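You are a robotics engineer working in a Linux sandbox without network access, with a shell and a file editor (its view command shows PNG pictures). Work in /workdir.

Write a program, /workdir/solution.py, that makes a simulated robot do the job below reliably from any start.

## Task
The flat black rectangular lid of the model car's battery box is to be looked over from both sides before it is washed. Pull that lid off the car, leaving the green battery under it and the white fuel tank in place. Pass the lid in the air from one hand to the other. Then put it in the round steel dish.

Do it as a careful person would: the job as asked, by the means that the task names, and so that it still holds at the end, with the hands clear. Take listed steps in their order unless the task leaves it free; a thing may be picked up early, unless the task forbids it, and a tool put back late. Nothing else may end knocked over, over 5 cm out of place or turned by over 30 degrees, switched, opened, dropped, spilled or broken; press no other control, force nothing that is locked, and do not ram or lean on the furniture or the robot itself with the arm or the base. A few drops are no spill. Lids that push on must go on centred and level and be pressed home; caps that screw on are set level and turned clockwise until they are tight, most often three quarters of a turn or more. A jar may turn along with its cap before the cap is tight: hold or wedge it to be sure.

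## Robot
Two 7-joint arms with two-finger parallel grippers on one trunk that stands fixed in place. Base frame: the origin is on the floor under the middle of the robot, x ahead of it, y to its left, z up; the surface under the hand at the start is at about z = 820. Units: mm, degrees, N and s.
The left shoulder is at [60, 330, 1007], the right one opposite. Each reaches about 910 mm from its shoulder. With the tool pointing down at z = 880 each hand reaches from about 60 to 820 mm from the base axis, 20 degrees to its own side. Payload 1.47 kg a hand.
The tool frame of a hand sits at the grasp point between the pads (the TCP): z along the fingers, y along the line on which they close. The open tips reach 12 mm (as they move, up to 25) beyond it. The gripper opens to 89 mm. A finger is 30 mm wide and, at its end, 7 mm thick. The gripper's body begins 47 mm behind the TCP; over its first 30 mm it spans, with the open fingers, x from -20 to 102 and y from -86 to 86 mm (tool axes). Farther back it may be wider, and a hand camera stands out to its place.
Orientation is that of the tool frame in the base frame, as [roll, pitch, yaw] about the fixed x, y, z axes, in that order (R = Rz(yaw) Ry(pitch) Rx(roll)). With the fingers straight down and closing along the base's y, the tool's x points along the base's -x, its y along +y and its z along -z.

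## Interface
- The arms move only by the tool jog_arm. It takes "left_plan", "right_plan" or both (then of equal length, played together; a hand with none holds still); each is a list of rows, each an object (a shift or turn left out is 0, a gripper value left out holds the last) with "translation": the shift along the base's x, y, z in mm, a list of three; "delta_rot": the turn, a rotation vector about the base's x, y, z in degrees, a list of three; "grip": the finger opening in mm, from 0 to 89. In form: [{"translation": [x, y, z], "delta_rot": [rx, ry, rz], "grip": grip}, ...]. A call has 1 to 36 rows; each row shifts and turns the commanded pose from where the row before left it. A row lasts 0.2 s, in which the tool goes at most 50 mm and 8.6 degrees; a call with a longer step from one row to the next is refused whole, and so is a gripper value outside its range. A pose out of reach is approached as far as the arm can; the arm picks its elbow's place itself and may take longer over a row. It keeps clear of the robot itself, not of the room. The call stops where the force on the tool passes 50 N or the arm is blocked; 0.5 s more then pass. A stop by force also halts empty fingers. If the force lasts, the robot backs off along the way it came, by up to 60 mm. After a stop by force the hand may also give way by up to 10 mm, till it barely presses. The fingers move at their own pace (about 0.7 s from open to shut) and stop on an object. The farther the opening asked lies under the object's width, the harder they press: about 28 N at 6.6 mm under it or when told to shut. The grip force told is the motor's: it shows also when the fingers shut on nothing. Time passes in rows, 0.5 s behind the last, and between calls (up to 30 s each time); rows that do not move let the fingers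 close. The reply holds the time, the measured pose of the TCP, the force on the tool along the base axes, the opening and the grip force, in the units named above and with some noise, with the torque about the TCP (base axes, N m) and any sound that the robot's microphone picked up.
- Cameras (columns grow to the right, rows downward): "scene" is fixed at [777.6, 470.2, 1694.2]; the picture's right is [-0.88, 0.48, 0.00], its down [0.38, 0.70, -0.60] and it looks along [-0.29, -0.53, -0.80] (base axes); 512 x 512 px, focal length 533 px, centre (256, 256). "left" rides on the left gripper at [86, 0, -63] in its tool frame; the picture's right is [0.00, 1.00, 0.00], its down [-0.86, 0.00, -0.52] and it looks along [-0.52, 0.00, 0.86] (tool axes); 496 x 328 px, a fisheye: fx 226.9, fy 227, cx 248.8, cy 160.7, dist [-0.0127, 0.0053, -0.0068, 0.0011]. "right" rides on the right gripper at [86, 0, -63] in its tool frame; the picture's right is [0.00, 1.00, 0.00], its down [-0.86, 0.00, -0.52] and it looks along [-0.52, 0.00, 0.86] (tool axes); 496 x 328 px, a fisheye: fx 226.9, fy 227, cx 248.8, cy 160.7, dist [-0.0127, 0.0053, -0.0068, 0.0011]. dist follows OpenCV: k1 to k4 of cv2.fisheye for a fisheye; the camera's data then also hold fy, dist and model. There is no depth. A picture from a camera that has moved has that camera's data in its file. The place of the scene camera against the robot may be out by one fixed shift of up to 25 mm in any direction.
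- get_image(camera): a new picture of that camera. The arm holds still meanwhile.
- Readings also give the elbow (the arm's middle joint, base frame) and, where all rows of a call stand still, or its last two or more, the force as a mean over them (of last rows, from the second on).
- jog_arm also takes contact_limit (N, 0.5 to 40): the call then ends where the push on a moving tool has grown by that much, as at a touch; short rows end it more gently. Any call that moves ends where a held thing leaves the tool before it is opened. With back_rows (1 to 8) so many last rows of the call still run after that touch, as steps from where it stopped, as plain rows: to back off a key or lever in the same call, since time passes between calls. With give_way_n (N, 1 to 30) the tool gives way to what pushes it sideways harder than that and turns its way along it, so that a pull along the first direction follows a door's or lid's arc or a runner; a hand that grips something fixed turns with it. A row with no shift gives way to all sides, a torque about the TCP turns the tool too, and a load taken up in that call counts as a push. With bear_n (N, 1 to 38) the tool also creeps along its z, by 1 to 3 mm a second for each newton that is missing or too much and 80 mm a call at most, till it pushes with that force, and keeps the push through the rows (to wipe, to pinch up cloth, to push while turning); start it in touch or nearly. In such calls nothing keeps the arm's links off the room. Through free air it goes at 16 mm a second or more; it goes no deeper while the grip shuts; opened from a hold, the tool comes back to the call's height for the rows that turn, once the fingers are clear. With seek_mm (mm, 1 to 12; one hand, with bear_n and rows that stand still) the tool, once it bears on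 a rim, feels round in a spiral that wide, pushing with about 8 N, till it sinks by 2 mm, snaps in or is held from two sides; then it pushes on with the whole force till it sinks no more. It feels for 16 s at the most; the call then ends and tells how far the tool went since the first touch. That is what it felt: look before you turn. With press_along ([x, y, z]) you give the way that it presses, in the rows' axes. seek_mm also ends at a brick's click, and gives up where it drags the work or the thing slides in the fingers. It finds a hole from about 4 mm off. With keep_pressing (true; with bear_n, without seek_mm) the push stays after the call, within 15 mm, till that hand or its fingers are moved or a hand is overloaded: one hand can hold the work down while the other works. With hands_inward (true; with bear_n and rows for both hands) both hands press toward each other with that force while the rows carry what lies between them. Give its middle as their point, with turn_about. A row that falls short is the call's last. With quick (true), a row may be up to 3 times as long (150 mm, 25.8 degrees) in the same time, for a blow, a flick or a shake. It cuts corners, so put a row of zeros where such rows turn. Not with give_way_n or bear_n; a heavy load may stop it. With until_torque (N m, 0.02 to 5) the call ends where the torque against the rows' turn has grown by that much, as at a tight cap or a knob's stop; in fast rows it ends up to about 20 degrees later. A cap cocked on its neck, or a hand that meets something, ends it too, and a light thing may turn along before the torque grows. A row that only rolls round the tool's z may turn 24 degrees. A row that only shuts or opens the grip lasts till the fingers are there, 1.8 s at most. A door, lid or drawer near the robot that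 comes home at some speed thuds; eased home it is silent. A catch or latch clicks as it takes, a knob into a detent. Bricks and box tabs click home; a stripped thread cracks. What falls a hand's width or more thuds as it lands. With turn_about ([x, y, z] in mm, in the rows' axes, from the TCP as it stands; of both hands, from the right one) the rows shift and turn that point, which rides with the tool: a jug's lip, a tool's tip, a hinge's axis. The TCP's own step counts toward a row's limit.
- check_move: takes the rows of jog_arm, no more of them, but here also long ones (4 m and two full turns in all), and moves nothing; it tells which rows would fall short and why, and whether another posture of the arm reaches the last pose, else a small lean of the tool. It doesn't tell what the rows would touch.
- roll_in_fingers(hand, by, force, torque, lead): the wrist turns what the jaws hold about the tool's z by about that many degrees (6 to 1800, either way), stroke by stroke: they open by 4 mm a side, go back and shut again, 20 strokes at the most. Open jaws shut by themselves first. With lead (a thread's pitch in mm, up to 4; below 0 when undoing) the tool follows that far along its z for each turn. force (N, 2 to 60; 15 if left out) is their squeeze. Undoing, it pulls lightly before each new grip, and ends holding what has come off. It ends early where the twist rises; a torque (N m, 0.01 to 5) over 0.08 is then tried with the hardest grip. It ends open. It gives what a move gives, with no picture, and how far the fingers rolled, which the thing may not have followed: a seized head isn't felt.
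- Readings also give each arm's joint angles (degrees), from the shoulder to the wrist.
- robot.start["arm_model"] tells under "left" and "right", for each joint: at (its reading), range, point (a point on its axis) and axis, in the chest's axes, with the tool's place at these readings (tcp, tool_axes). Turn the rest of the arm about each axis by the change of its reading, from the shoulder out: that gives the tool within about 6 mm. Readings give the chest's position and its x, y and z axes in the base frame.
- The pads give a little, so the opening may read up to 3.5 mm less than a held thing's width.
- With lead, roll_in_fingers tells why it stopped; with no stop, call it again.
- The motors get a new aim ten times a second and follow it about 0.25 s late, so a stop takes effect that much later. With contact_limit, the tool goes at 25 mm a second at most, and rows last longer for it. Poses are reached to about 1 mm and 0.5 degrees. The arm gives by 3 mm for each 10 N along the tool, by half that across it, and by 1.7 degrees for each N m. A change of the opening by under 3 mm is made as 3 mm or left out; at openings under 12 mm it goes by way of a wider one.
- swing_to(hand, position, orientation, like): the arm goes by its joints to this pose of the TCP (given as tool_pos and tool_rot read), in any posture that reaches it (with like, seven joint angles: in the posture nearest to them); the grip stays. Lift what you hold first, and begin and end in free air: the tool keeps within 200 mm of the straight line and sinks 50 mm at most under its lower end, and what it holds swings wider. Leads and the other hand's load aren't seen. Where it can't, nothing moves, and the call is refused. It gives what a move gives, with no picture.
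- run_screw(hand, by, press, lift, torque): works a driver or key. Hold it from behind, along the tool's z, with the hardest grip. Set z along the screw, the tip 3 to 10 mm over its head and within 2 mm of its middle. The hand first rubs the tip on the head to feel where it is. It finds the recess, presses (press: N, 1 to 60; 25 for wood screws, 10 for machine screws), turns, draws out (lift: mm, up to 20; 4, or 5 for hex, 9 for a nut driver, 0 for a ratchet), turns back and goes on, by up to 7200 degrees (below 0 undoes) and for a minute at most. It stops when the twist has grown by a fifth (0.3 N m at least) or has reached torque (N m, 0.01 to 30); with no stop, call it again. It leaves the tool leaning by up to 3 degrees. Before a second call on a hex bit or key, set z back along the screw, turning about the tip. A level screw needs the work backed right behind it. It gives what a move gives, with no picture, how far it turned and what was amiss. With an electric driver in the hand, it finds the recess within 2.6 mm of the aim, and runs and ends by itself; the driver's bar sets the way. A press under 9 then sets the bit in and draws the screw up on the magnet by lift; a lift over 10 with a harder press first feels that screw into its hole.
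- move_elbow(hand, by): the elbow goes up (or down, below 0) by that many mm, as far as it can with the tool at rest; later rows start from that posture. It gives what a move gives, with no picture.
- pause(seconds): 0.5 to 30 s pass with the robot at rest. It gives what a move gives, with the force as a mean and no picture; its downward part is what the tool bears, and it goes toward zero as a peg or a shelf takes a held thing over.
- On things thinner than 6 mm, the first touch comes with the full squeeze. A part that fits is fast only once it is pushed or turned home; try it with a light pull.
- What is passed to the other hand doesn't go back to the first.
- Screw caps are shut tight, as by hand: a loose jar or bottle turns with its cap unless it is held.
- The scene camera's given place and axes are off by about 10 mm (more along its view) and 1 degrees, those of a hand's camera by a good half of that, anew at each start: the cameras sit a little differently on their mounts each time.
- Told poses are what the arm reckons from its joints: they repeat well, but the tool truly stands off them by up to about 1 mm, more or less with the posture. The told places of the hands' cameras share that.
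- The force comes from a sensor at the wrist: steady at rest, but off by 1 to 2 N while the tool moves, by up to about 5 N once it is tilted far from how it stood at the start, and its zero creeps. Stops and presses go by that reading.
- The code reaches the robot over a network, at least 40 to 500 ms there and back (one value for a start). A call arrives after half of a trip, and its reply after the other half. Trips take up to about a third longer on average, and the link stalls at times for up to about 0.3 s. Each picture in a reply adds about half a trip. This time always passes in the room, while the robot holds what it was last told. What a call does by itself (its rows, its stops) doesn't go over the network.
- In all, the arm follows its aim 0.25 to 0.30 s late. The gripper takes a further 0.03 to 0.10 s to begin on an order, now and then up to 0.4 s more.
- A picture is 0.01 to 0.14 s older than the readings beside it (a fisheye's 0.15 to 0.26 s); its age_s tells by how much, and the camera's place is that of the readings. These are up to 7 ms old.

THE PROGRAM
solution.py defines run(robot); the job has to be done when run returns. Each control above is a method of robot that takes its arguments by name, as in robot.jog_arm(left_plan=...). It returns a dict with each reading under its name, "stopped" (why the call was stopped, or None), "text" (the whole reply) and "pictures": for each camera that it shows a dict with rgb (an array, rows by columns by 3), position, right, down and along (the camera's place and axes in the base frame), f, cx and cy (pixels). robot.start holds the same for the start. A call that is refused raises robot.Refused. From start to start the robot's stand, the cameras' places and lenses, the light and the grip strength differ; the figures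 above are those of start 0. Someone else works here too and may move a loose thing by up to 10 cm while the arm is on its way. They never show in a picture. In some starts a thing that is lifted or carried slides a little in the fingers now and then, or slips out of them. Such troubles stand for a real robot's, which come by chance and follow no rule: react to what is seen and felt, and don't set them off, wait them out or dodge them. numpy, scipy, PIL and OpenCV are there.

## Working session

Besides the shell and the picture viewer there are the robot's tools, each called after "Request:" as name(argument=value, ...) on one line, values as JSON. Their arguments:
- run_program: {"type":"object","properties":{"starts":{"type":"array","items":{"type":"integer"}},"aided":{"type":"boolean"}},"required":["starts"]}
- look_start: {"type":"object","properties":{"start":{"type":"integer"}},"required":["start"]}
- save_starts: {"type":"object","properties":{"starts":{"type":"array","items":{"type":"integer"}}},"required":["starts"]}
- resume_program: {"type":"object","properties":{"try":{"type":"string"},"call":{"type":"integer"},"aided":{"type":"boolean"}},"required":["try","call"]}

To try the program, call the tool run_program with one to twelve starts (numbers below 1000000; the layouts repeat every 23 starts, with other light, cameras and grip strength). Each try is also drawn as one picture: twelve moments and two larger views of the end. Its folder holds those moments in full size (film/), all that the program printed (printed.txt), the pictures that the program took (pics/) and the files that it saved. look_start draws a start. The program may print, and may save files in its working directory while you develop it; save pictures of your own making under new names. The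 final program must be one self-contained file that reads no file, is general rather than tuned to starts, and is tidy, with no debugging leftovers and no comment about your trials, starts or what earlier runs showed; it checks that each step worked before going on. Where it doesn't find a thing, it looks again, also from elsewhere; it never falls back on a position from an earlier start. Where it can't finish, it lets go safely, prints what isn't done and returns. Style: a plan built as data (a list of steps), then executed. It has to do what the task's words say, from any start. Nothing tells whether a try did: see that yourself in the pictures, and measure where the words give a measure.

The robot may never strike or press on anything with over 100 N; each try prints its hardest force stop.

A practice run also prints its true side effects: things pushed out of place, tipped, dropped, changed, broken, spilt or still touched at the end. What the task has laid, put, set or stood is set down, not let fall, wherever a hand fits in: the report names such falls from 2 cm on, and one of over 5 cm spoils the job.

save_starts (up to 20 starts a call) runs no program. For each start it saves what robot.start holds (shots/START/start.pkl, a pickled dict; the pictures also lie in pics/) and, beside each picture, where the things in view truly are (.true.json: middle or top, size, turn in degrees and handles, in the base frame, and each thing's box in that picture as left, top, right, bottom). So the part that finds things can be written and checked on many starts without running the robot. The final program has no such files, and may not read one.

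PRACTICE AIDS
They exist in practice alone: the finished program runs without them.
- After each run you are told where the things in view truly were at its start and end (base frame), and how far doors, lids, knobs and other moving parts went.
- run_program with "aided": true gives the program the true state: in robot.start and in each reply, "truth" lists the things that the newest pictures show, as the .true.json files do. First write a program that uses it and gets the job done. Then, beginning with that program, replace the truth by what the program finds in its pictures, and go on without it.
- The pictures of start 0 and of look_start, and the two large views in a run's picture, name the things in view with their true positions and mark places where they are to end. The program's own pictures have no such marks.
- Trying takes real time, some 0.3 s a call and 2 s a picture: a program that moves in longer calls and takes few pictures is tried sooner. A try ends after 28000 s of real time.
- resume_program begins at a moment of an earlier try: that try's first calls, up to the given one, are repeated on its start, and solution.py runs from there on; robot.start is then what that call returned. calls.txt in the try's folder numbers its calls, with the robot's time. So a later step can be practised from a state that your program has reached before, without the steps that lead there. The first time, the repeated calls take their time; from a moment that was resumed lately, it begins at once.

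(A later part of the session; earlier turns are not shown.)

View /workdir/view/a.png

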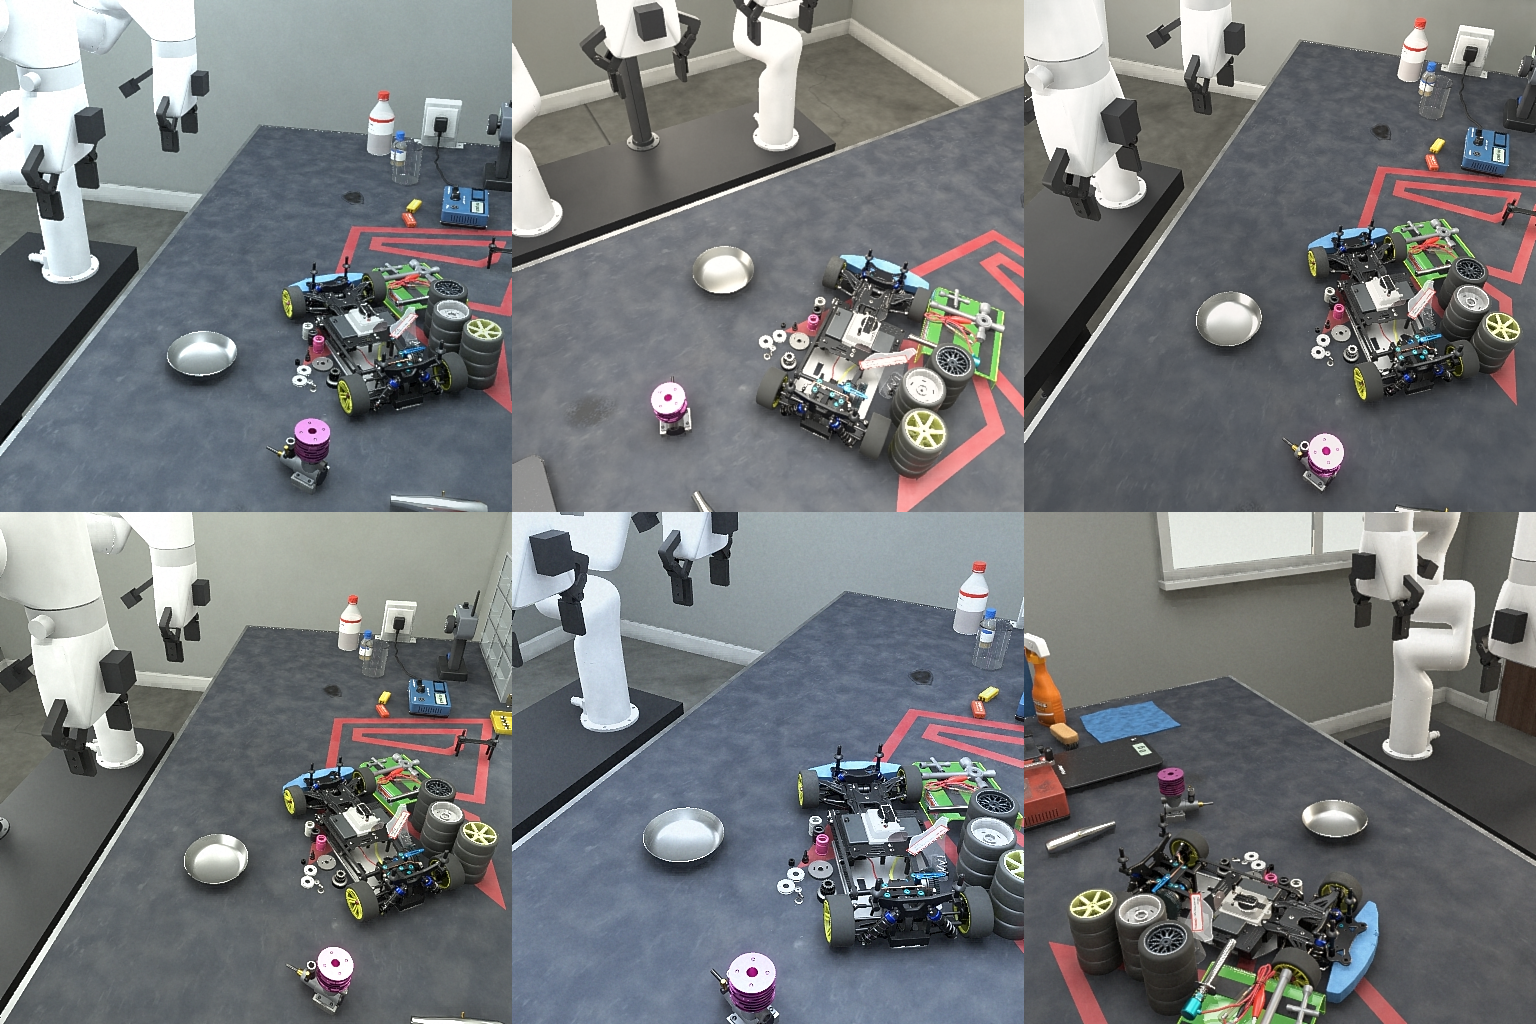

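View /workdir/view/b.png

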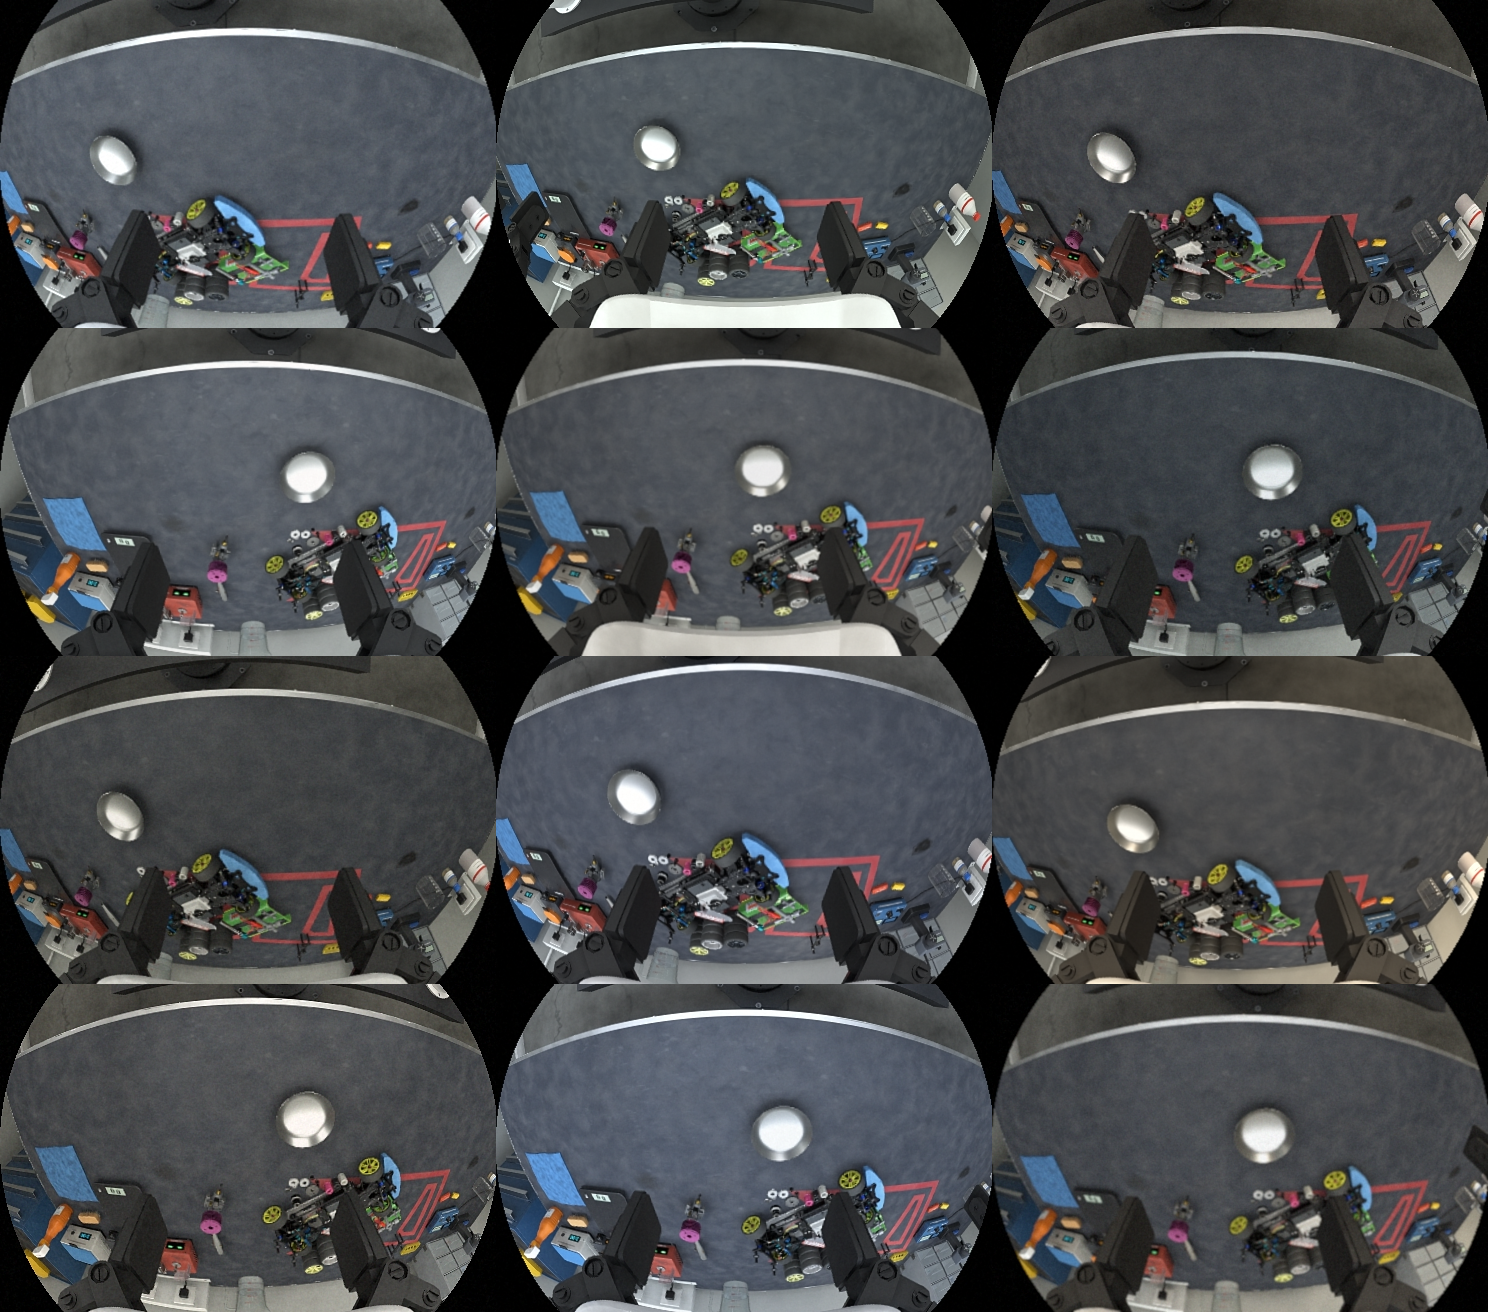

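```bash
cd /workdir; cat > dev/cams.py <<'E'
import json,pickle,numpy as np
from scipy.spatial.transform import Rotation as Ro
np.set_printoptions(precision=2,suppress=True,linewidth=200)
for s in range(40):
    d=pickle.load(open(f'shots/{s}/start.pkl','rb'))
    out=[]
    for h in ['left','right']:
        p=d['pictures'][h]
        R=Ro.from_euler('xyz',d[h+'_tool_rot'],degrees=True).as_matrix()
        pos=R.T@(p['position']-np.array(d[h+'_tool_pos']))
        out.append(f"{pos} al{R.T@p['along']} rt{R.T@p['right']} f{p['f']} {p['rgb'].shape[:2]}")
    print(s,*out, d['pictures']['scene']['f'], d['chest position'])
E
python3 dev/cams.py
```

```text
0 [ 86.6    0.45 -64.  ] al[-0.52  0.    0.86] rt[-0.  1. -0.] f226.9 (328, 496) [ 86.5   -0.45 -62.8 ] al[-0.52  0.    0.86] rt[0. 1. 0.] f226.9 (328, 496) 532.9 [-0.1, -0.1, 1007.0]
1 [ 85.89   0.21 -64.05] al[-0.52  0.    0.86] rt[-0.  1. -0.] f226.9 (328, 496) [ 86.58  -0.3  -62.6 ] al[-0.52  0.    0.86] rt[-0.  1. -0.] f226.9 (328, 496) 690.5 [-0.1, 0.1, 1006.8]
2 [ 84.2  -0.2 -59.8] al[-0.52 -0.    0.86] rt[-0.  1.  0.] f226.9 (328, 496) [ 86.1   0.2 -63. ] al[-0.52 -0.    0.86] rt[-0.  1.  0.] f226.9 (328, 496) 496.5 [-0.1, -0.1, 1007.0]
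3 [ 85.9   0.2 -63.8] al[-0.52  0.    0.86] rt[-0.  1. -0.] f226.9 (328, 496) [ 86.6   0.2 -62.8] al[-0.52  0.    0.86] rt[-0.  1. -0.] f226.9 (328, 496) 627.1 [0.0, 0.1, 1006.9]
4 [ 86.5    0.35 -63.9 ] al[-0.52 -0.    0.86] rt[0. 1. 0.] f226.9 (328, 496) [ 86.3  -0.  -62.6] al[-0.52 -0.    0.86] rt[0. 1. 0.] f226.9 (328, 496) 484.2 [0.0, 0.0, 1006.9]
5 [ 85.89   0.25 -64.35] al[-0.52  0.    0.86] rt[ 0.  1. -0.] f226.9 (328, 496) [ 86.7   -0.31 -62.6 ] al[-0.52  0.    0.86] rt[ 0.  1. -0.] f226.9 (328, 496) 514.6 [-0.1, -0.3, 1007.2]
6 [ 86.21   0.25 -63.75] al[-0.52 -0.    0.86] rt[-0.  1.  0.] f226.9 (328, 496) [ 86.6   -0.44 -62.3 ] al[-0.52  0.    0.86] rt[-0.  1. -0.] f226.9 (328, 496) 465.3 [-0.3, 0.1, 1007.0]
7 [ 86.23   0.37 -64.2 ] al[-0.52  0.    0.86] rt[0. 1. 0.] f226.9 (328, 496) [ 86.7  -0.2 -62.5] al[-0.52  0.    0.86] rt[0. 1. 0.] f226.9 (328, 496) 526.2 [0.1, 0.0, 1007.0]
8 [ 85.9    0.04 -63.9 ] al[-0.52  0.    0.86] rt[ 0.  1. -0.] f226.9 (328, 496) [ 86.6   0.4 -62.8] al[-0.52  0.    0.86] rt[ 0.  1. -0.] f226.9 (328, 496) 510.0 [0.0, 0.3, 1007.0]
9 [ 86.7  -0.3 -63.8] al[-0.52  0.    0.86] rt[ 0.  1. -0.] f226.9 (328, 496) [ 85.6  -0.5 -62.3] al[-0.52  0.    0.86] rt[-0.  1. -0.] f226.9 (328, 496) 609.9 [0.0, 0.1, 1007.0]
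10 [ 86.5   0.4 -64. ] al[-0.52  0.    0.86] rt[-0.  1. -0.] f226.9 (328, 496) [ 86.1  -0.4 -62.5] al[-0.52  0.    0.86] rt[-0.  1. -0.] f226.9 (328, 496) 589.5 [-0.0, 0.1, 1006.8]
11 [ 86.21   0.35 -63.95] al[-0.52  0.    0.86] rt[ 0.  1. -0.] f226.9 (328, 496) [ 86.6    0.09 -62.5 ] al[-0.52  0.    0.86] rt[-0.  1. -0.] f226.9 (328, 496) 571.3 [0.1, 0.1, 1006.8]
12 [ 86.81  -0.19 -63.85] al[-0.52 -0.    0.86] rt[-0.  1.  0.] f226.9 (328, 496) [ 86.2  -0.  -62.8] al[-0.52 -0.    0.86] rt[-0.  1.  0.] f226.9 (328, 496) 556.2 [-0.2, 0.1, 1007.1]
13 [ 86.41  -0.5  -64.05] al[-0.52  0.    0.86] rt[-0.  1. -0.] f226.9 (328, 496) [ 85.9   0.1 -62.8] al[-0.52  0.    0.86] rt[-0.  1. -0.] f226.9 (328, 496) 596.6 [0.1, 0.1, 1006.9]
14 [ 86.7  -0.1 -64.4] al[-0.52  0.    0.86] rt[ 0.  1. -0.] f226.9 (328, 496) [ 85.9  -0.4 -62.6] al[-0.52 -0.    0.86] rt[-0.  1. -0.] f226.9 (328, 496) 438.2 [-0.2, -0.1, 1007.0]
15 [ 85.89  -0.35 -64.05] al[-0.52  0.    0.86] rt[ 0.  1. -0.] f226.9 (328, 496) [ 86.2    0.29 -62.3 ] al[-0.52  0.    0.86] rt[ 0.  1. -0.] f226.9 (328, 496) 454.4 [0.1, -0.0, 1007.1]
16 [ 85.7   -0.15 -64.3 ] al[-0.52  0.    0.86] rt[0. 1. 0.] f226.9 (328, 496) [ 86.3    0.45 -62.4 ] al[-0.52  0.    0.86] rt[ 0.  1. -0.] f226.9 (328, 496) 489.8 [-0.0, 0.0, 1006.9]
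17 [ 86.   -0.6 -64.2] al[-0.52 -0.    0.86] rt[-0.  1. -0.] f226.9 (328, 496) [ 86.1   0.2 -62.5] al[-0.52 -0.    0.86] rt[-0.  1.  0.] f226.9 (328, 496) 567.3 [0.1, 0.1, 1007.0]
18 [ 86.7    0.04 -64.4 ] al[-0.52 -0.    0.86] rt[-0.  1. -0.] f226.9 (328, 496) [ 85.9    0.03 -62.5 ] al[-0.52 -0.    0.86] rt[-0.  1. -0.] f226.9 (328, 496) 517.4 [-0.0, -0.1, 1006.9]
19 [ 86.6   0.1 -63.9] al[-0.52  0.    0.86] rt[ 0.  1. -0.] f226.9 (328, 496) [ 85.92  -0.2  -62.8 ] al[-0.52  0.    0.86] rt[0. 1. 0.] f226.9 (328, 496) 513.8 [-0.1, 0.0, 1006.9]
20 [ 86.2  -0.2 -63.9] al[-0.52 -0.    0.85] rt[-0.  1.  0.] f226.9 (328, 496) [ 86.1    0.05 -62.6 ] al[-0.52  0.    0.86] rt[0. 1. 0.] f226.9 (328, 496) 620.2 [-0.1, 0.0, 1007.1]
21 [ 85.61   0.04 -63.95] al[-0.52 -0.    0.86] rt[-0.  1. -0.] f226.9 (328, 496) [ 86.1    0.39 -62.8 ] al[-0.52  0.    0.86] rt[-0.  1. -0.] f226.9 (328, 496) 544.3 [-0.2, -0.0, 1007.0]
22 [ 86.6  -0.3 -63.9] al[-0.52 -0.    0.86] rt[0. 1. 0.] f226.9 (328, 496) [ 85.8    0.15 -62.8 ] al[-0.52  0.    0.86] rt[ 0.  1. -0.] f226.9 (328, 496) 604.5 [-0.1, 0.1, 1007.0]
23 [ 85.9   -0.61 -64.3 ] al[-0.52  0.    0.86] rt[0. 1. 0.] f226.9 (328, 496) [ 86.3   0.5 -62.4] al[-0.52 -0.    0.85] rt[-0.  1. -0.] f226.9 (328, 496) 465.5 [-0.1, -0.0, 1007.0]
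24 [ 85.6   0.3 -64.1] al[-0.52 -0.    0.86] rt[-0.  1.  0.] f226.9 (328, 496) [ 86.9   0.3 -62.6] al[-0.52 -0.    0.86] rt[-0.  1.  0.] f226.9 (328, 496) 570.8 [-0.3, -0.0, 1007.0]
25 [ 86.41  -0.19 -63.95] al[-0.52  0.    0.86] rt[0. 1. 0.] f226.9 (328, 496) [ 85.6    0.11 -62.7 ] al[-0.52 -0.    0.86] rt[0. 1. 0.] f226.9 (328, 496) 515.0 [-0.2, 0.0, 1007.2]
26 [ 86.8    0.29 -64.1 ] al[-0.52 -0.    0.86] rt[-0.  1. -0.] f226.9 (328, 496) [ 86.2  -0.5 -62.5] al[-0.52 -0.    0.86] rt[-0.  1. -0.] f226.9 (328, 496) 543.5 [-0.0, 0.1, 1006.8]
27 [ 86.7   -0.41 -64.2 ] al[-0.52 -0.    0.86] rt[0. 1. 0.] f226.9 (328, 496) [ 85.79  -0.04 -62.35] al[-0.52 -0.    0.86] rt[0. 1. 0.] f226.9 (328, 496) 532.7 [0.2, 0.2, 1006.9]
28 [ 85.5   -0.14 -64.  ] al[-0.52 -0.    0.86] rt[0. 1. 0.] f226.9 (328, 496) [ 86.4    0.39 -62.2 ] al[-0.52 -0.    0.86] rt[0. 1. 0.] f226.9 (328, 496) 449.5 [-0.0, -0.2, 1006.9]
29 [ 86.5    0.14 -64.2 ] al[-0.52 -0.    0.86] rt[-0.  1. -0.] f226.9 (328, 496) [ 86.    -0.09 -62.7 ] al[-0.52 -0.    0.86] rt[-0.  1.  0.] f226.9 (328, 496) 608.9 [0.0, -0.0, 1006.9]
30 [ 86.6   0.1 -63.8] al[-0.52 -0.    0.86] rt[0. 1. 0.] f226.9 (328, 496) [ 86.1  -0.5 -62.9] al[-0.52 -0.    0.86] rt[-0.  1.  0.] f226.9 (328, 496) 512.5 [-0.2, -0.0, 1007.0]
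31 [ 85.8   0.2 -64.7] al[-0.52 -0.    0.86] rt[-0.  1.  0.] f226.9 (328, 496) [ 86.3  -0.  -62.3] al[-0.52 -0.    0.86] rt[0. 1. 0.] f226.9 (328, 496) 522.7 [-0.1, 0.1, 1006.9]
32 [ 86.51   0.11 -63.95] al[-0.52 -0.    0.86] rt[0. 1. 0.] f226.9 (328, 496) [ 86.1   -0.24 -63.  ] al[-0.52 -0.    0.86] rt[-0.  1.  0.] f226.9 (328, 496) 446.3 [0.2, 0.0, 1007.0]
33 [ 86.9    0.05 -64.1 ] al[-0.52  0.    0.86] rt[ 0.  1. -0.] f226.9 (328, 496) [ 86.5   -0.41 -62.3 ] al[-0.52  0.    0.86] rt[ 0.  1. -0.] f226.9 (328, 496) 526.6 [-0.1, -0.2, 1007.0]
34 [ 86.    -0.41 -63.9 ] al[-0.52  0.    0.86] rt[ 0.  1. -0.] f226.9 (328, 496) [ 86.    0.2 -62.4] al[-0.52  0.    0.86] rt[ 0.  1. -0.] f226.9 (328, 496) 546.6 [-0.1, 0.1, 1007.0]
35 [ 86.31  -0.21 -64.35] al[-0.52  0.    0.86] rt[-0.  1. -0.] f226.9 (328, 496) [ 85.8   -0.25 -62.8 ] al[-0.52 -0.    0.86] rt[0. 1. 0.] f226.9 (328, 496) 619.7 [-0.0, 0.1, 1006.9]
36 [ 86.5   -0.25 -63.9 ] al[-0.52  0.    0.86] rt[-0.  1. -0.] f226.9 (328, 496) [ 85.8  -0.1 -62.7] al[-0.52  0.    0.86] rt[-0.  1. -0.] f226.9 (328, 496) 499.4 [-0.0, 0.2, 1007.1]
37 [ 86.2   -0.75 -64.1 ] al[-0.52  0.    0.86] rt[ 0.  1. -0.] f226.9 (328, 496) [ 86.2    0.25 -62.7 ] al[-0.52 -0.    0.86] rt[-0.  1.  0.] f226.9 (328, 496) 553.8 [0.0, 0.2, 1007.0]
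38 [ 85.8   0.1 -64.1] al[-0.52  0.    0.86] rt[-0.  1. -0.] f226.9 (328, 496) [ 86.39   0.1  -62.65] al[-0.52  0.    0.86] rt[-0.  1. -0.] f226.9 (328, 496) 635.0 [0.0, -0.1, 1007.2]
39 [ 86.69  -0.03 -64.15] al[-0.52 -0.    0.86] rt[-0.  1.  0.] f226.9 (328, 496) [ 86.21  -0.36 -62.35] al[-0.52 -0.    0.86] rt[-0.  1.  0.] f226.9 (328, 496) 470.6 [-0.0, -0.2, 1007.1]
```

```bash
cd /workdir; cat > dev/base.py <<'E'
import pickle, math
import numpy as np
from scipy.spatial.transform import Rotation as Ro
np.set_printoptions(precision=2, suppress=True, linewidth=200)

def rot(rpy): return Ro.from_euler('xyz', rpy, degrees=True).as_matrix()
def rv(v): return Ro.from_rotvec(np.asarray(v,float), degrees=True).as_matrix()
def down(yaw): return rot([180, 0, 180+yaw])

class Bot:
    def __init__(s, robot):
        s.r = robot; s.last = robot.start; s.log = []; s.truth={}
        s.note(robot.start)
    def note(s, rep):
        s.last = rep
        for t in rep.get('truth') or []:
            s.truth[t['name']] = t
        return rep
    def pose(s, h): return np.array(s.last[h+'_tool_pos']), rot(s.last[h+'_tool_rot'])
    def rows(s, h, p, R, step=40, turn=8, grip=None, frm=None):
        p0, R0 = frm or s.pose(h)
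        d = np.asarray(p, float)-p0; w = Ro.from_matrix(R@R0.T).as_rotvec(degrees=True)
        n = max(1, math.ceil(np.linalg.norm(d)/step), math.ceil(np.linalg.norm(w)/turn))
        row = {'translation': (d/n).tolist(), 'delta_rot': (w/n).tolist()}
        if grip is not None: row['grip'] = grip
        return [dict(row) for _ in range(n)]
    def move(s, h, p, R, step=40, grip=None, **kw):
        rows = s.rows(h, p, R, step, grip=grip)
        while rows:
            rep = s.note(s.r.jog_arm(**{h+'_plan': rows[:36]}, **kw)); rows = rows[36:]
            if rep['stopped']: break
        q, Q = s.pose(h)
        print('move', h, np.asarray(p), '->', q, 'angerr %.2f' % np.degrees(Ro.from_matrix(R@Q.T).magnitude()), rep['stopped'], 'F', rep[h+'_force'], 'gap', rep[h+'_finger_gap'], 'J', rep[h+'_joint angles'], list(rep['pictures']))
        return rep
    def grip(s, h, g):
        rep = s.note(s.r.jog_arm(**{h+'_plan': [{'grip': g}]}))
        print('grip', h, g, rep[h+'_finger_gap'], rep[h+'_finger_force'], rep[h+'_force'], rep['stopped'])
        return rep
    def shot(s, cam, tag=''):
        rep = s.note(s.r.get_image(camera=cam))
        s.log.append({'tag': tag, 'cam': cam, 'pic': rep['pictures'][cam], 'rep': {k: v for k, v in rep.items() if k not in ('pictures',)}})
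        return rep
    def save(s): pickle.dump(s.log, open('log.pkl', 'wb'))
E
cat > dev/ex1.py <<'E'
def run(robot):
    b = Bot(robot)
    print(type(robot.start['truth']), robot.start['truth'][:2])
    lid = b.truth['battery box lid']; c = np.array(lid['centre']); c[2] = 866
    h = 'left'
    b.move('right', [330,-300,1150], down(0))
    print(b.last['text'])
    for yaw, z in [(0, 1080), (0,1000), (33, 980), (33,950), (-10,950), (-57, 950), (75,950), (123, 950)]:
        R = down(yaw)
        b.move(h, [c[0], c[1], z], R)
        b.shot(h, f'y{yaw}z{z}')
    b.shot('scene')
    b.move(h, [c[0], c[1], 1000], down(33))
    b.save()
E
cat dev/base.py dev/ex1.py > solution.py
```

```text
(no output)
```

Request:
run_program(starts=[0], aided=true)

```text
start 0: the program crashed; ended at 6 s after 3 calls; force stops 0; side effects: none; picture: runs/003_start0/film.png
truly, at the start (base frame, mm): model car middle [691.0, 78.0, 880.0], turned -57.0 degrees; battery box lid middle [667.0, 60.0, 860.0], turned -57.0 degrees; steel parts dish middle [450.0, -50.0, 832.0], turned -90.0 degrees; clutch shoe middle [617.0, -54.0, 822.0], turned -51.0 degrees; clutch shoe middle [619.0, -28.0, 822.0], turned -54.0 degrees; clutch nut middle [619.0, 4.0, 830.0], turned -80.0 degrees; front foam wheel middle [566.0, 123.0, 850.0], turned -57.0 degrees; exhaust coupler middle [605.0, 65.0, 833.0], turned -90.0 degrees; front left steering knuckle middle [574.0, 128.0, 850.0], turned to -0.0 degrees (shut -18.0, open 18.0); exhaust coupler middle [617.0, 50.0, 833.0], turned -90.0 degrees; exhaust coupler middle [631.0, 33.0, 833.0], turned -90.0 degrees; nitro engine middle [652.0, -237.0, 865.0], turned -110.0 degrees; flywheel middle [645.0, -4.0, 826.0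], turned -54.0 degrees; front belt pulley middle [621.0, 87.0, 842.0], turned to 1.4 degrees (shut 0.0, open 360.0); clutch bell middle [672.0, -42.0, 833.0], turned -90.0 degrees
truly, at the end (base frame, mm): model car middle [691.0, 78.0, 880.0], turned -57.0 degrees; battery box lid middle [667.0, 60.0, 860.0], turned -57.0 degrees; steel parts dish middle [450.0, -50.0, 832.0], turned -90.0 degrees; tank lid middle [701.0, 95.0, 877.0], turned to -0.0 degrees (shut 0.0, open 85.0); fuel tank middle [700.0, 83.0, 861.0], turned -57.0 degrees; front left tie rod middle [620.0, 118.0, 849.0], turned to 0.0 degrees (shut -20.0, open 20.0); front belt pulley middle [621.0, 87.0, 842.0], turned to 1.4 degrees (shut 0.0, open 360.0); front left steering knuckle middle [574.0, 128.0, 850.0], turned to -0.0 degrees (shut -18.0, open 18.0); front foam wheel middle [566.0, 123.0, 850.0], turned -57.0 degrees; exhaust coupler middle [617.0, 50.0, 833.0], turned -90.0 degrees; exhaust coupler middle [605.0, 65.0, 833.0], turned -90.0 degrees; exhaust coupler middle [631.0, 33.0, 833.0], turned -90.0 degrees; front left suspension arm middle [602.0, 139.0, 841.0], turned to -0.0 degrees (shut 0.0, open 4.0); front right tie rod middle [688.0, 163.0, 849.0], turned to 0.0 degrees (shut -20.0, open 20.0); brake lever middle [783.0, -5.0, 879.0], turned to -0.0 degrees (shut 0.0, open 25.0); clutch nut middle [619.0, 4.0, 830.0], turned -80.0 degrees
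truly, parts that move: front left steering knuckle turns from -18 (shut) to 18 (open) degrees: -0 at the start, -0 to -0 on the way, -0 at the end; front belt pulley turns from 0 (shut) to 360 (open) degrees: 1.4 at the start, 1.4 to 1.4 on the way, 1.4 at the end; tank lid turns from 0 (shut) to 85 (open) degrees: -0 at the start, -0 to -0 on the way, -0 at the end; front left tie rod turns from -20 (shut) to 20 (open) degrees: 0 at the start, 0 to 0 on the way, 0 at the end; front left suspension arm turns from 0 (shut) to 4 (open) degrees: -0 at the start, -0 to -0 on the way, -0 at the end; front right tie rod turns from -20 (shut) to 20 (open) degrees: 0 at the start, 0 to 0 on the way, 0 at the end; brake lever turns from 0 (shut) to 25 (open) degrees: -0 at the start, -0 to -0 on the way, -0 at the end
<class 'list'> [{'name': 'model car', 'centre': [691.0, 78.0, 880.0], 'size': [364.0, 173.0, 112.0], 'yaw': -57.0, 'tilt': 0, 'foot_top_z': [824.0, 936.0]}, {'name': 'battery box lid', 'centre': [667.0, 60.0, 860.0], 'size': [62.0, 28.0, 13.0], 'yaw': -57.0, 'tilt': 0, 'foot_top_z': [853.0, 866.0]}]
move right [ 330 -300 1150] -> [ 329.5 -300.  1149.8] angerr 0.10 None F [0.0, 0.6, -0.1] gap 88.8 J [40.8, -40.5, -19.7, 118.4, -12.7, 100.1, -156.6] []
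clock: 2.0
left_tool_pos: [328.2, 212.7, 1194.5]
left_tool_rot: [-180.0, 0.0, 179.7]
left_force: [-0.1, 0.3, 0.1]
left_torque: [-0.05, -0.01, -0.01]
left_finger_gap: 88.8
left_finger_force: 0.0
left_joint angles: [58.1, -32.8, -20.3, 106.0, -11.2, 104.9, -142.4]
left_elbow: [13.1, 438.9, 1280.1]
right_tool_pos: [329.5, -300.0, 1149.8]
right_tool_rot: [179.9, 0.0, -180.0]
right_force: [0.0, 0.6, -0.1]
right_torque: [-0.09, 0.0, 0.0]
right_finger_gap: 88.8
right_finger_force: 0.0
right_joint angles: [40.8, -40.5, -19.7, 118.4, -12.7, 100.1, -156.6]
right_elbow: [-43.9, -442.9, 1262.0]
right joints allow a turn about the tool's z of: [360.0, -90.0]
chest position: [-0.1, -0.1, 1007.0]
chest axes: [[1.0, -0.0001, 0.0], [0.0001, 1.0, -0.0001], [0.0, 0.0001, 1.0]]
move left [ 667.   60. 1080.] -> [ 640.7   72.  1088.8] angerr 0.24 None F [-0.5, -0.2, 0.7] gap 88.8 J [29.6, 50.7, -26.2, 22.1, 20.9, 108.9, -160.7] []
Traceback (most recent call last):
  File "solution.py", line 53, in run
    b.move(h, [c[0], c[1], z], R)
    ~~~~~~^^^^^^^^^^^^^^^^^^^^^^^
  File "solution.py", line 28, in move
    rows = s.rows(h, p, R, step, grip=grip)
  File "solution.py", line 21, in rows
    p0, R0 = frm or s.pose(h)
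                    ~~~~~~^^^
  File "solution.py", line 19, in pose
    def pose(s, h): return np.array(s.last[h+'_tool_pos']), rot(s.last[h+'_tool_rot'])
                                    ~~~~~~^^^^^^^^^^^^^^^
KeyError: 'left_tool_pos'
```

```bash
cd /workdir; python3 - <<'E'
s=open('dev/base.py').read()
s=s.replace("s.r = robot; s.last = robot.start;","s.r = robot; s.last = dict(robot.start);").replace("        s.last = rep\n","        s.last.update(rep)\n")
s=s.replace("{k: v for k, v in rep.items() if k not in ('pictures',)}","{k: v for k, v in s.last.items() if k not in ('pictures',)}")
open('dev/base.py','w').write(s)
E
cat > dev/ex1.py <<'E'
def run(robot):
    b = Bot(robot)
    lid = b.truth['battery box lid']; c = np.array(lid['centre']); c[2] = 866
    h = 'left'
    b.move('right', [330,-300,1150], down(0))
    for yaw, z in [(0,1010), (-20, 960), (-57, 950), (0,950), (33, 980), (33,950), (75,950), (123, 950), (170,950)]:
        R = down(yaw)
        b.move(h, [c[0], c[1], z], R)
        b.shot(h, f'y{yaw}z{z}')
        print([l for l in b.last['text'].split('\n')])
    b.shot('scene')
    b.save()
E
cat dev/base.py dev/ex1.py > solution.py
```

```text
(no output)
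```

Request:
run_program(starts=[0], aided=true)

```text
start 0: the program ran to its end; ended at 30 s after 20 calls; force stops 0; side effects: none; picture: runs/004_start0/film.png
truly, at the start (base frame, mm): model car middle [691.0, 78.0, 880.0], turned -57.0 degrees; battery box lid middle [667.0, 60.0, 860.0], turned -57.0 degrees; steel parts dish middle [450.0, -50.0, 832.0], turned -90.0 degrees; clutch shoe middle [617.0, -54.0, 822.0], turned -51.0 degrees; clutch shoe middle [619.0, -28.0, 822.0], turned -54.0 degrees; clutch nut middle [619.0, 4.0, 830.0], turned -80.0 degrees; front foam wheel middle [566.0, 123.0, 850.0], turned -57.0 degrees; exhaust coupler middle [605.0, 65.0, 833.0], turned -90.0 degrees; front left steering knuckle middle [574.0, 128.0, 850.0], turned to -0.0 degrees (shut -18.0, open 18.0); exhaust coupler middle [617.0, 50.0, 833.0], turned -90.0 degrees; exhaust coupler middle [631.0, 33.0, 833.0], turned -90.0 degrees; nitro engine middle [652.0, -237.0, 865.0], turned -110.0 degrees; flywheel middle [645.0, -4.0, 826.0], turned -54.0 degrees; front belt pulley middle [621.0, 87.0, 842.0], turned to 1.4 degrees (shut 0.0, open 360.0); clutch bell middle [672.0, -42.0, 833.0], turned -90.0 degrees
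truly, at the end (base frame, mm): model car middle [691.0, 78.0, 880.0], turned -57.0 degrees; battery box lid middle [667.0, 60.0, 860.0], turned -57.0 degrees; steel parts dish middle [450.0, -50.0, 832.0], turned -90.0 degrees; tank lid middle [701.0, 95.0, 877.0], turned to -0.0 degrees (shut 0.0, open 85.0); fuel tank middle [700.0, 83.0, 861.0], turned -57.0 degrees; front belt pulley middle [621.0, 87.0, 842.0], turned to 1.4 degrees (shut 0.0, open 360.0); front left tie rod middle [620.0, 118.0, 849.0], turned to 0.0 degrees (shut -20.0, open 20.0); exhaust coupler middle [631.0, 33.0, 833.0], turned -90.0 degrees; exhaust coupler middle [617.0, 50.0, 833.0], turned -90.0 degrees; exhaust coupler middle [605.0, 65.0, 833.0], turned -90.0 degrees; receiver switch middle [746.0, 119.0, 857.0], slid to 0.0 (shut 0.0, open 6.0); front right tie rod middle [688.0, 163.0, 849.0], turned to 0.0 degrees (shut -20.0, open 20.0); clutch nut middle [619.0, 4.0, 830.0], turned -80.0 degrees; flywheel middle [645.0, -4.0, 826.0], turned -54.0 degrees; front left suspension arm middle [602.0, 139.0, 841.0], turned to -0.0 degrees (shut 0.0, open 4.0); rear belt pulley middle [717.0, -43.0, 852.0], turned to 1.9 degrees (shut 0.0, open 360.0)
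truly, parts that move: front left steering knuckle turns from -18 (shut) to 18 (open) degrees: -0 at the start, -0 to -0 on the way, -0 at the end; front belt pulley turns from 0 (shut) to 360 (open) degrees: 1.4 at the start, 1.4 to 1.4 on the way, 1.4 at the end; tank lid turns from 0 (shut) to 85 (open) degrees: -0 at the start, -0 to -0 on the way, -0 at the end; front left tie rod turns from -20 (shut) to 20 (open) degrees: 0 at the start, 0 to 0 on the way, 0 at the end; brake lever turns from 0 (shut) to 25 (open) degrees: -0 at the start, -0 to -0 on the way, -0 at the end; front right tie rod turns from -20 (shut) to 20 (open) degrees: 0 at the start, 0 to 0 on the way, 0 at the end; rear belt pulley turns from 0 (shut) to 360 (open) degrees: 1.9 at the start, 1.9 to 1.9 on the way, 1.9 at the end; front left suspension arm turns from 0 (shut) to 4 (open) degrees: -0 at the start, -0 to -0 on the way, -0 at the end
move right [ 330 -300 1150] -> [ 329.3 -299.5 1149.3] angerr 0.10 None F [-0.3, 0.7, -0.3] gap 88.8 J [40.8, -40.6, -19.6, 118.6, -12.7, 100.1, -156.5] []
move left [ 667.   60. 1010.] -> [ 666.9   59.4 1011.2] angerr 0.22 None F [-0.2, 0.3, 0.0] gap 88.8 J [35.2, 48.1, -27.5, 42.3, 20.1, 92.7, -162.8] []
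['taken']
move left [667.  60. 960.] -> [666.4  60.4 958.9] angerr 0.28 None F [0.4, 0.1, 0.2] gap 88.8 J [22.5, 42.9, 2.9, 56.6, -2.1, 80.7, -175.1] []
['taken']
move left [667.  60. 950.] -> [667.8  60.6 953.3] angerr 13.40 None F [-0.1, 0.2, 0.1] gap 88.8 J [-6.7, 72.6, 95.5, 52.5, -79.0, 104.8, -175.4] []
['taken']
move left [667.  60. 950.] -> [667.   59.9 950. ] angerr 0.32 None F [0.2, 0.4, 0.1] gap 88.8 J [-7.2, 71.9, 93.5, 53.5, -77.2, 103.5, -131.2] []
['taken']
move left [667.  60. 980.] -> [666.3  59.5 979.9] angerr 0.24 None F [0.1, -0.4, -0.5] gap 88.8 J [-4.2, 69.1, 93.1, 48.0, -76.0, 106.0, -100.9] []
['taken']
move left [667.  60. 950.] -> [667.6  61.2 950.2] angerr 0.22 None F [0.3, 0.3, 0.0] gap 88.8 J [-7.6, 71.2, 92.2, 54.0, -75.8, 102.6, -98.9] []
['taken']
move left [667.  60. 950.] -> [666.6  59.2 950.6] angerr 0.54 None F [0.0, 0.0, 0.4] gap 88.8 J [-6.9, 70.2, 90.2, 53.3, -74.2, 102.1, -56.5] []
['taken']
move left [667.  60. 950.] -> [667.   59.5 950.1] angerr 0.42 None F [-0.2, -0.1, -0.3] gap 88.8 J [-7.5, 68.8, 87.5, 54.2, -71.2, 100.2, -9.5] []
['taken']
move left [667.  60. 950.] -> [667.5  60.2 949.8] angerr 0.33 None F [0.1, 0.3, 0.1] gap 88.8 J [-7.4, 68.4, 86.6, 54.1, -70.5, 99.9, 38.0] []
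['taken']
```

```bash
cd /workdir; ls runs/004_start0 runs/004_start0/pics; cat runs/004_start0/calls.txt | cut -c1-200 | head -30; python3 - <<'E'
import pickle
from PIL import Image
L=pickle.load(open('runs/004_start0/log.pkl','rb'))
W=Image.new('RGB',(496*3,328*3))
for i,e in enumerate(L[:9]):
    W.paste(Image.fromarray(e['pic']['rgb']),(496*(i%3),328*(i//3)))
W.save('view/a.png')
T={}
for e in L:
    for t in e['rep']['truth']: T[(t['name'],tuple(t['centre']))]=t
for t in T.values(): print(t)
E
```

```text
runs/004_start0:
calls.txt
film
film.png
log.pkl
pics
printed.txt
solution.py

runs/004_start0/pics:
000_left.json
000_left.png
000_right.json
000_right.png
000_scene.json
000_scene.png
004_left.json
004_left.png
006_left.json
006_left.png
009_left.json
009_left.png
011_left.json
011_left.png
014_left.json
014_left.png
016_left.json
016_left.png
018_left.json
018_left.png
021_left.json
021_left.png
024_left.json
024_left.png
025_scene.json
025_scene.png
1 2.0 s jog_arm
2 6.0 s jog_arm
3 6.5 s get_image
4 9.1 s jog_arm
5 9.5 s get_image
6 12.0 s jog_arm
7 12.4 s get_image
8 14.8 s jog_arm
9 15.3 s get_image
10 17.7 s jog_arm
11 18.2 s get_image
12 19.7 s jog_arm
13 20.2 s get_image
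14 22.6 s jog_arm
15 23.2 s get_image
16 25.7 s jog_arm
17 26.2 s get_image
18 28.7 s jog_arm
19 29.2 s get_image
20 29.9 s get_image
{'name': 'model car', 'centre': [691.0, 78.0, 880.0], 'size': [364.0, 173.0, 112.0], 'yaw': -57.0, 'tilt': 0, 'foot_top_z': [824.0, 936.0]}
{'name': 'battery box lid', 'centre': [667.0, 60.0, 860.0], 'size': [62.0, 28.0, 13.0], 'yaw': -57.0, 'tilt': 0, 'foot_top_z': [853.0, 866.0]}
{'name': 'steel parts dish', 'centre': [450.0, -50.0, 832.0], 'size': [116.0, 113.0, 25.0], 'yaw': -90.0, 'tilt': 0, 'foot_top_z': [820.0, 845.0]}
{'name': 'tank lid', 'centre': [701.0, 95.0, 877.0], 'handles': [[689.0, 113.0, 877.0]], 'moves': 'turns', 'axis': [0.84, 0.55, 0.0], 'pivot': [712.0, 79.0, 877.0], 'now': -0.0, 'shut_open': [0.0, 85.0]}
{'name': 'fuel tank', 'centre': [700.0, 83.0, 861.0], 'size': [58.0, 44.0, 66.0], 'yaw': -57.0, 'tilt': 0, 'foot_top_z': [828.0, 894.0]}
{'name': 'front belt pulley', 'centre': [621.0, 87.0, 842.0], 'moves': 'turns', 'axis': [0.84, 0.55, 0.0], 'pivot': [621.0, 87.0, 842.0], 'now': 1.4, 'shut_open': [0.0, 360.0]}
{'name': 'front left tie rod', 'centre': [620.0, 118.0, 849.0], 'moves': 'turns', 'axis': [0.0, 0.0, 1.0], 'pivot': [600.0, 109.0, 851.0], 'now': 0.0, 'shut_open': [-20.0, 20.0]}
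{'name': 'exhaust coupler', 'centre': [631.0, 33.0, 833.0], 'size': [18.0, 18.0, 27.0], 'yaw': -90.0, 'tilt': 0, 'foot_top_z': [820.0, 847.0]}
{'name': 'exhaust coupler', 'centre': [617.0, 50.0, 833.0], 'size': [18.0, 18.0, 27.0], 'yaw': -90.0, 'tilt': 0, 'foot_top_z': [820.0, 847.0]}
{'name': 'brake lever', 'centre': [783.0, -5.0, 879.0], 'handles': [[800.0, 5.0, 881.0]], 'moves': 'turns', 'axis': [0.0, 0.0, 1.0], 'pivot': [777.0, -10.0, 875.0], 'now': -0.0, 'shut_open': [0.0, 25.0]}
{'name': 'exhaust coupler', 'centre': [605.0, 65.0, 833.0], 'size': [18.0, 18.0, 27.0], 'yaw': -90.0, 'tilt': 0, 'foot_top_z': [820.0, 847.0]}
{'name': 'front right tie rod', 'centre': [688.0, 163.0, 849.0], 'moves': 'turns', 'axis': [0.0, 0.0, 1.0], 'pivot': [704.0, 177.0, 851.0], 'now': 0.0, 'shut_open': [-20.0, 20.0]}
{'name': 'rear belt pulley', 'centre': [717.0, -43.0, 852.0], 'moves': 'turns', 'axis': [0.84, 0.55, 0.0], 'pivot': [709.0, -48.0, 852.0], 'now': 1.9, 'shut_open': [0.0, 360.0]}
{'name': 'front left steering knuckle', 'centre': [574.0, 128.0, 850.0], 'moves': 'turns', 'axis': [0.0, 0.0, 1.0], 'pivot': [574.0, 127.0, 850.0], 'now': -0.0, 'shut_open': [-18.0, 18.0]}
{'name': 'front left suspension arm', 'centre': [602.0, 139.0, 841.0], 'moves': 'turns', 'axis': [-0.55, 0.84, 0.0], 'pivot': [614.0, 154.0, 831.0], 'now': -0.0, 'shut_open': [0.0, 4.0]}
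{'name': 'clutch nut', 'centre': [619.0, 4.0, 830.0], 'size': [11.0, 11.0, 20.0], 'yaw': -80.0, 'tilt': 0, 'foot_top_z': [820.0, 840.0]}
{'name': 'flywheel', 'centre': [645.0, -4.0, 826.0], 'size': [35.0, 34.0, 12.0], 'yaw': -54.0, 'tilt': 0, 'foot_top_z': [820.0, 832.0]}
{'name': 'receiver switch', 'centre': [746.0, 119.0, 857.0], 'handles': [[746.0, 119.0, 858.0]], 'moves': 'slides', 'axis': [0.55, -0.84, 0.0], 'now': 0.0, 'shut_open': [0.0, 6.0]}
```

View /workdir/view/a.png

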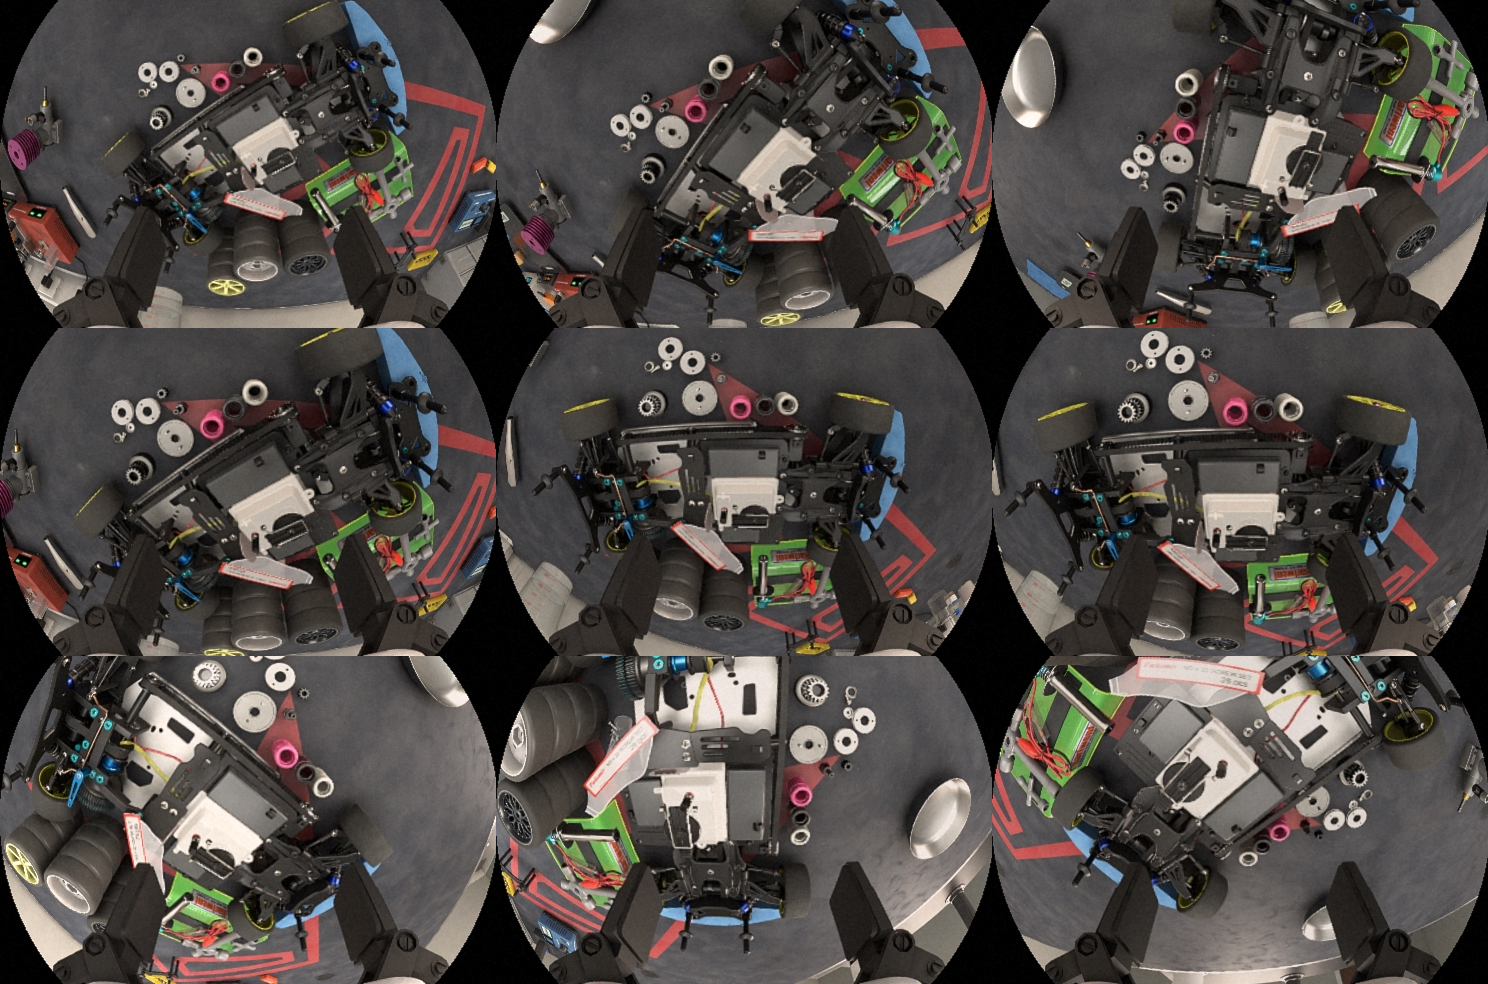

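```bash
cd /workdir; cat > dev/vis.py <<'E'
import numpy as np, cv2, pickle
from PIL import Image
from scipy.spatial.transform import Rotation as Ro
np.set_printoptions(precision=2, suppress=True, linewidth=200)
def project(pic, P):
    d = np.asarray(P, float) - pic['position']
    x, y, z = d@pic['right'], d@pic['down'], d@pic['along']
    if 'dist' in pic:
        r = np.hypot(x, y)+1e-9; t = np.arctan2(r, z); k = pic['dist']; t2=t*t
        td = t*(1+t2*(k[0]+t2*(k[1]+t2*(k[2]+t2*k[3]))))
        return np.stack([pic['cx']+pic['f']*td*x/r, pic['cy']+pic['fy']*td*y/r], -1)
    return np.stack([pic['cx']+pic['f']*x/z, pic['cy']+pic['f']*y/z], -1)
def ortho(pic, c, u, v, w, h, res):
    a = (np.arange(int(w/res))+.5)*res-w/2; b = (np.arange(int(h/res))+.5)*res-h/2
    A, B = np.meshgrid(a, b)
    P = np.asarray(c,float)+A[...,None]*u+B[...,None]*v
    uv = project(pic, P).astype(np.float32)
    return cv2.remap(pic['rgb'], uv[...,0], uv[...,1], cv2.INTER_CUBIC)
def gam(im,g=0.6): return (255*(im/255.)**g).astype(np.uint8)
def sheet(ims, n, path):
    h=max(i.shape[0] for i in ims); w=max(i.shape[1] for i in ims)
    W=np.zeros((h*((len(ims)+n-1)//n), w*n,3),np.uint8)
    for k,i in enumerate(ims):
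        if i.ndim==2: i=np.dstack([i]*3)
        W[h*(k//n):h*(k//n)+i.shape[0], w*(k%n):w*(k%n)+i.shape[1]]=i
    Image.fromarray(W).save(path)
E
python3 - <<'E'
import sys; sys.path.insert(0,'dev')
from vis import *
L=pickle.load(open('runs/004_start0/log.pkl','rb'))
a=np.radians(-57); u=-np.array([np.cos(a),np.sin(a),0]); v=np.array([-np.sin(a),np.cos(a),0])
ims=[]
for i in [2,5,6,7,8,3]:
    im=gam(ortho(L[i]['pic'],[667,60,866],u,v,130,90,0.17))
    H,W=im.shape[:2]
    for sx in (-1,1):
        for sy in (-1,1): cv2.circle(im,(int(W/2+sx*31/.17),int(H/2+sy*14/.17)),3,(255,0,0),-1)
    ims.append(im)
sheet(ims,2,'view/a.png')
E
```

```text
(no output)
```

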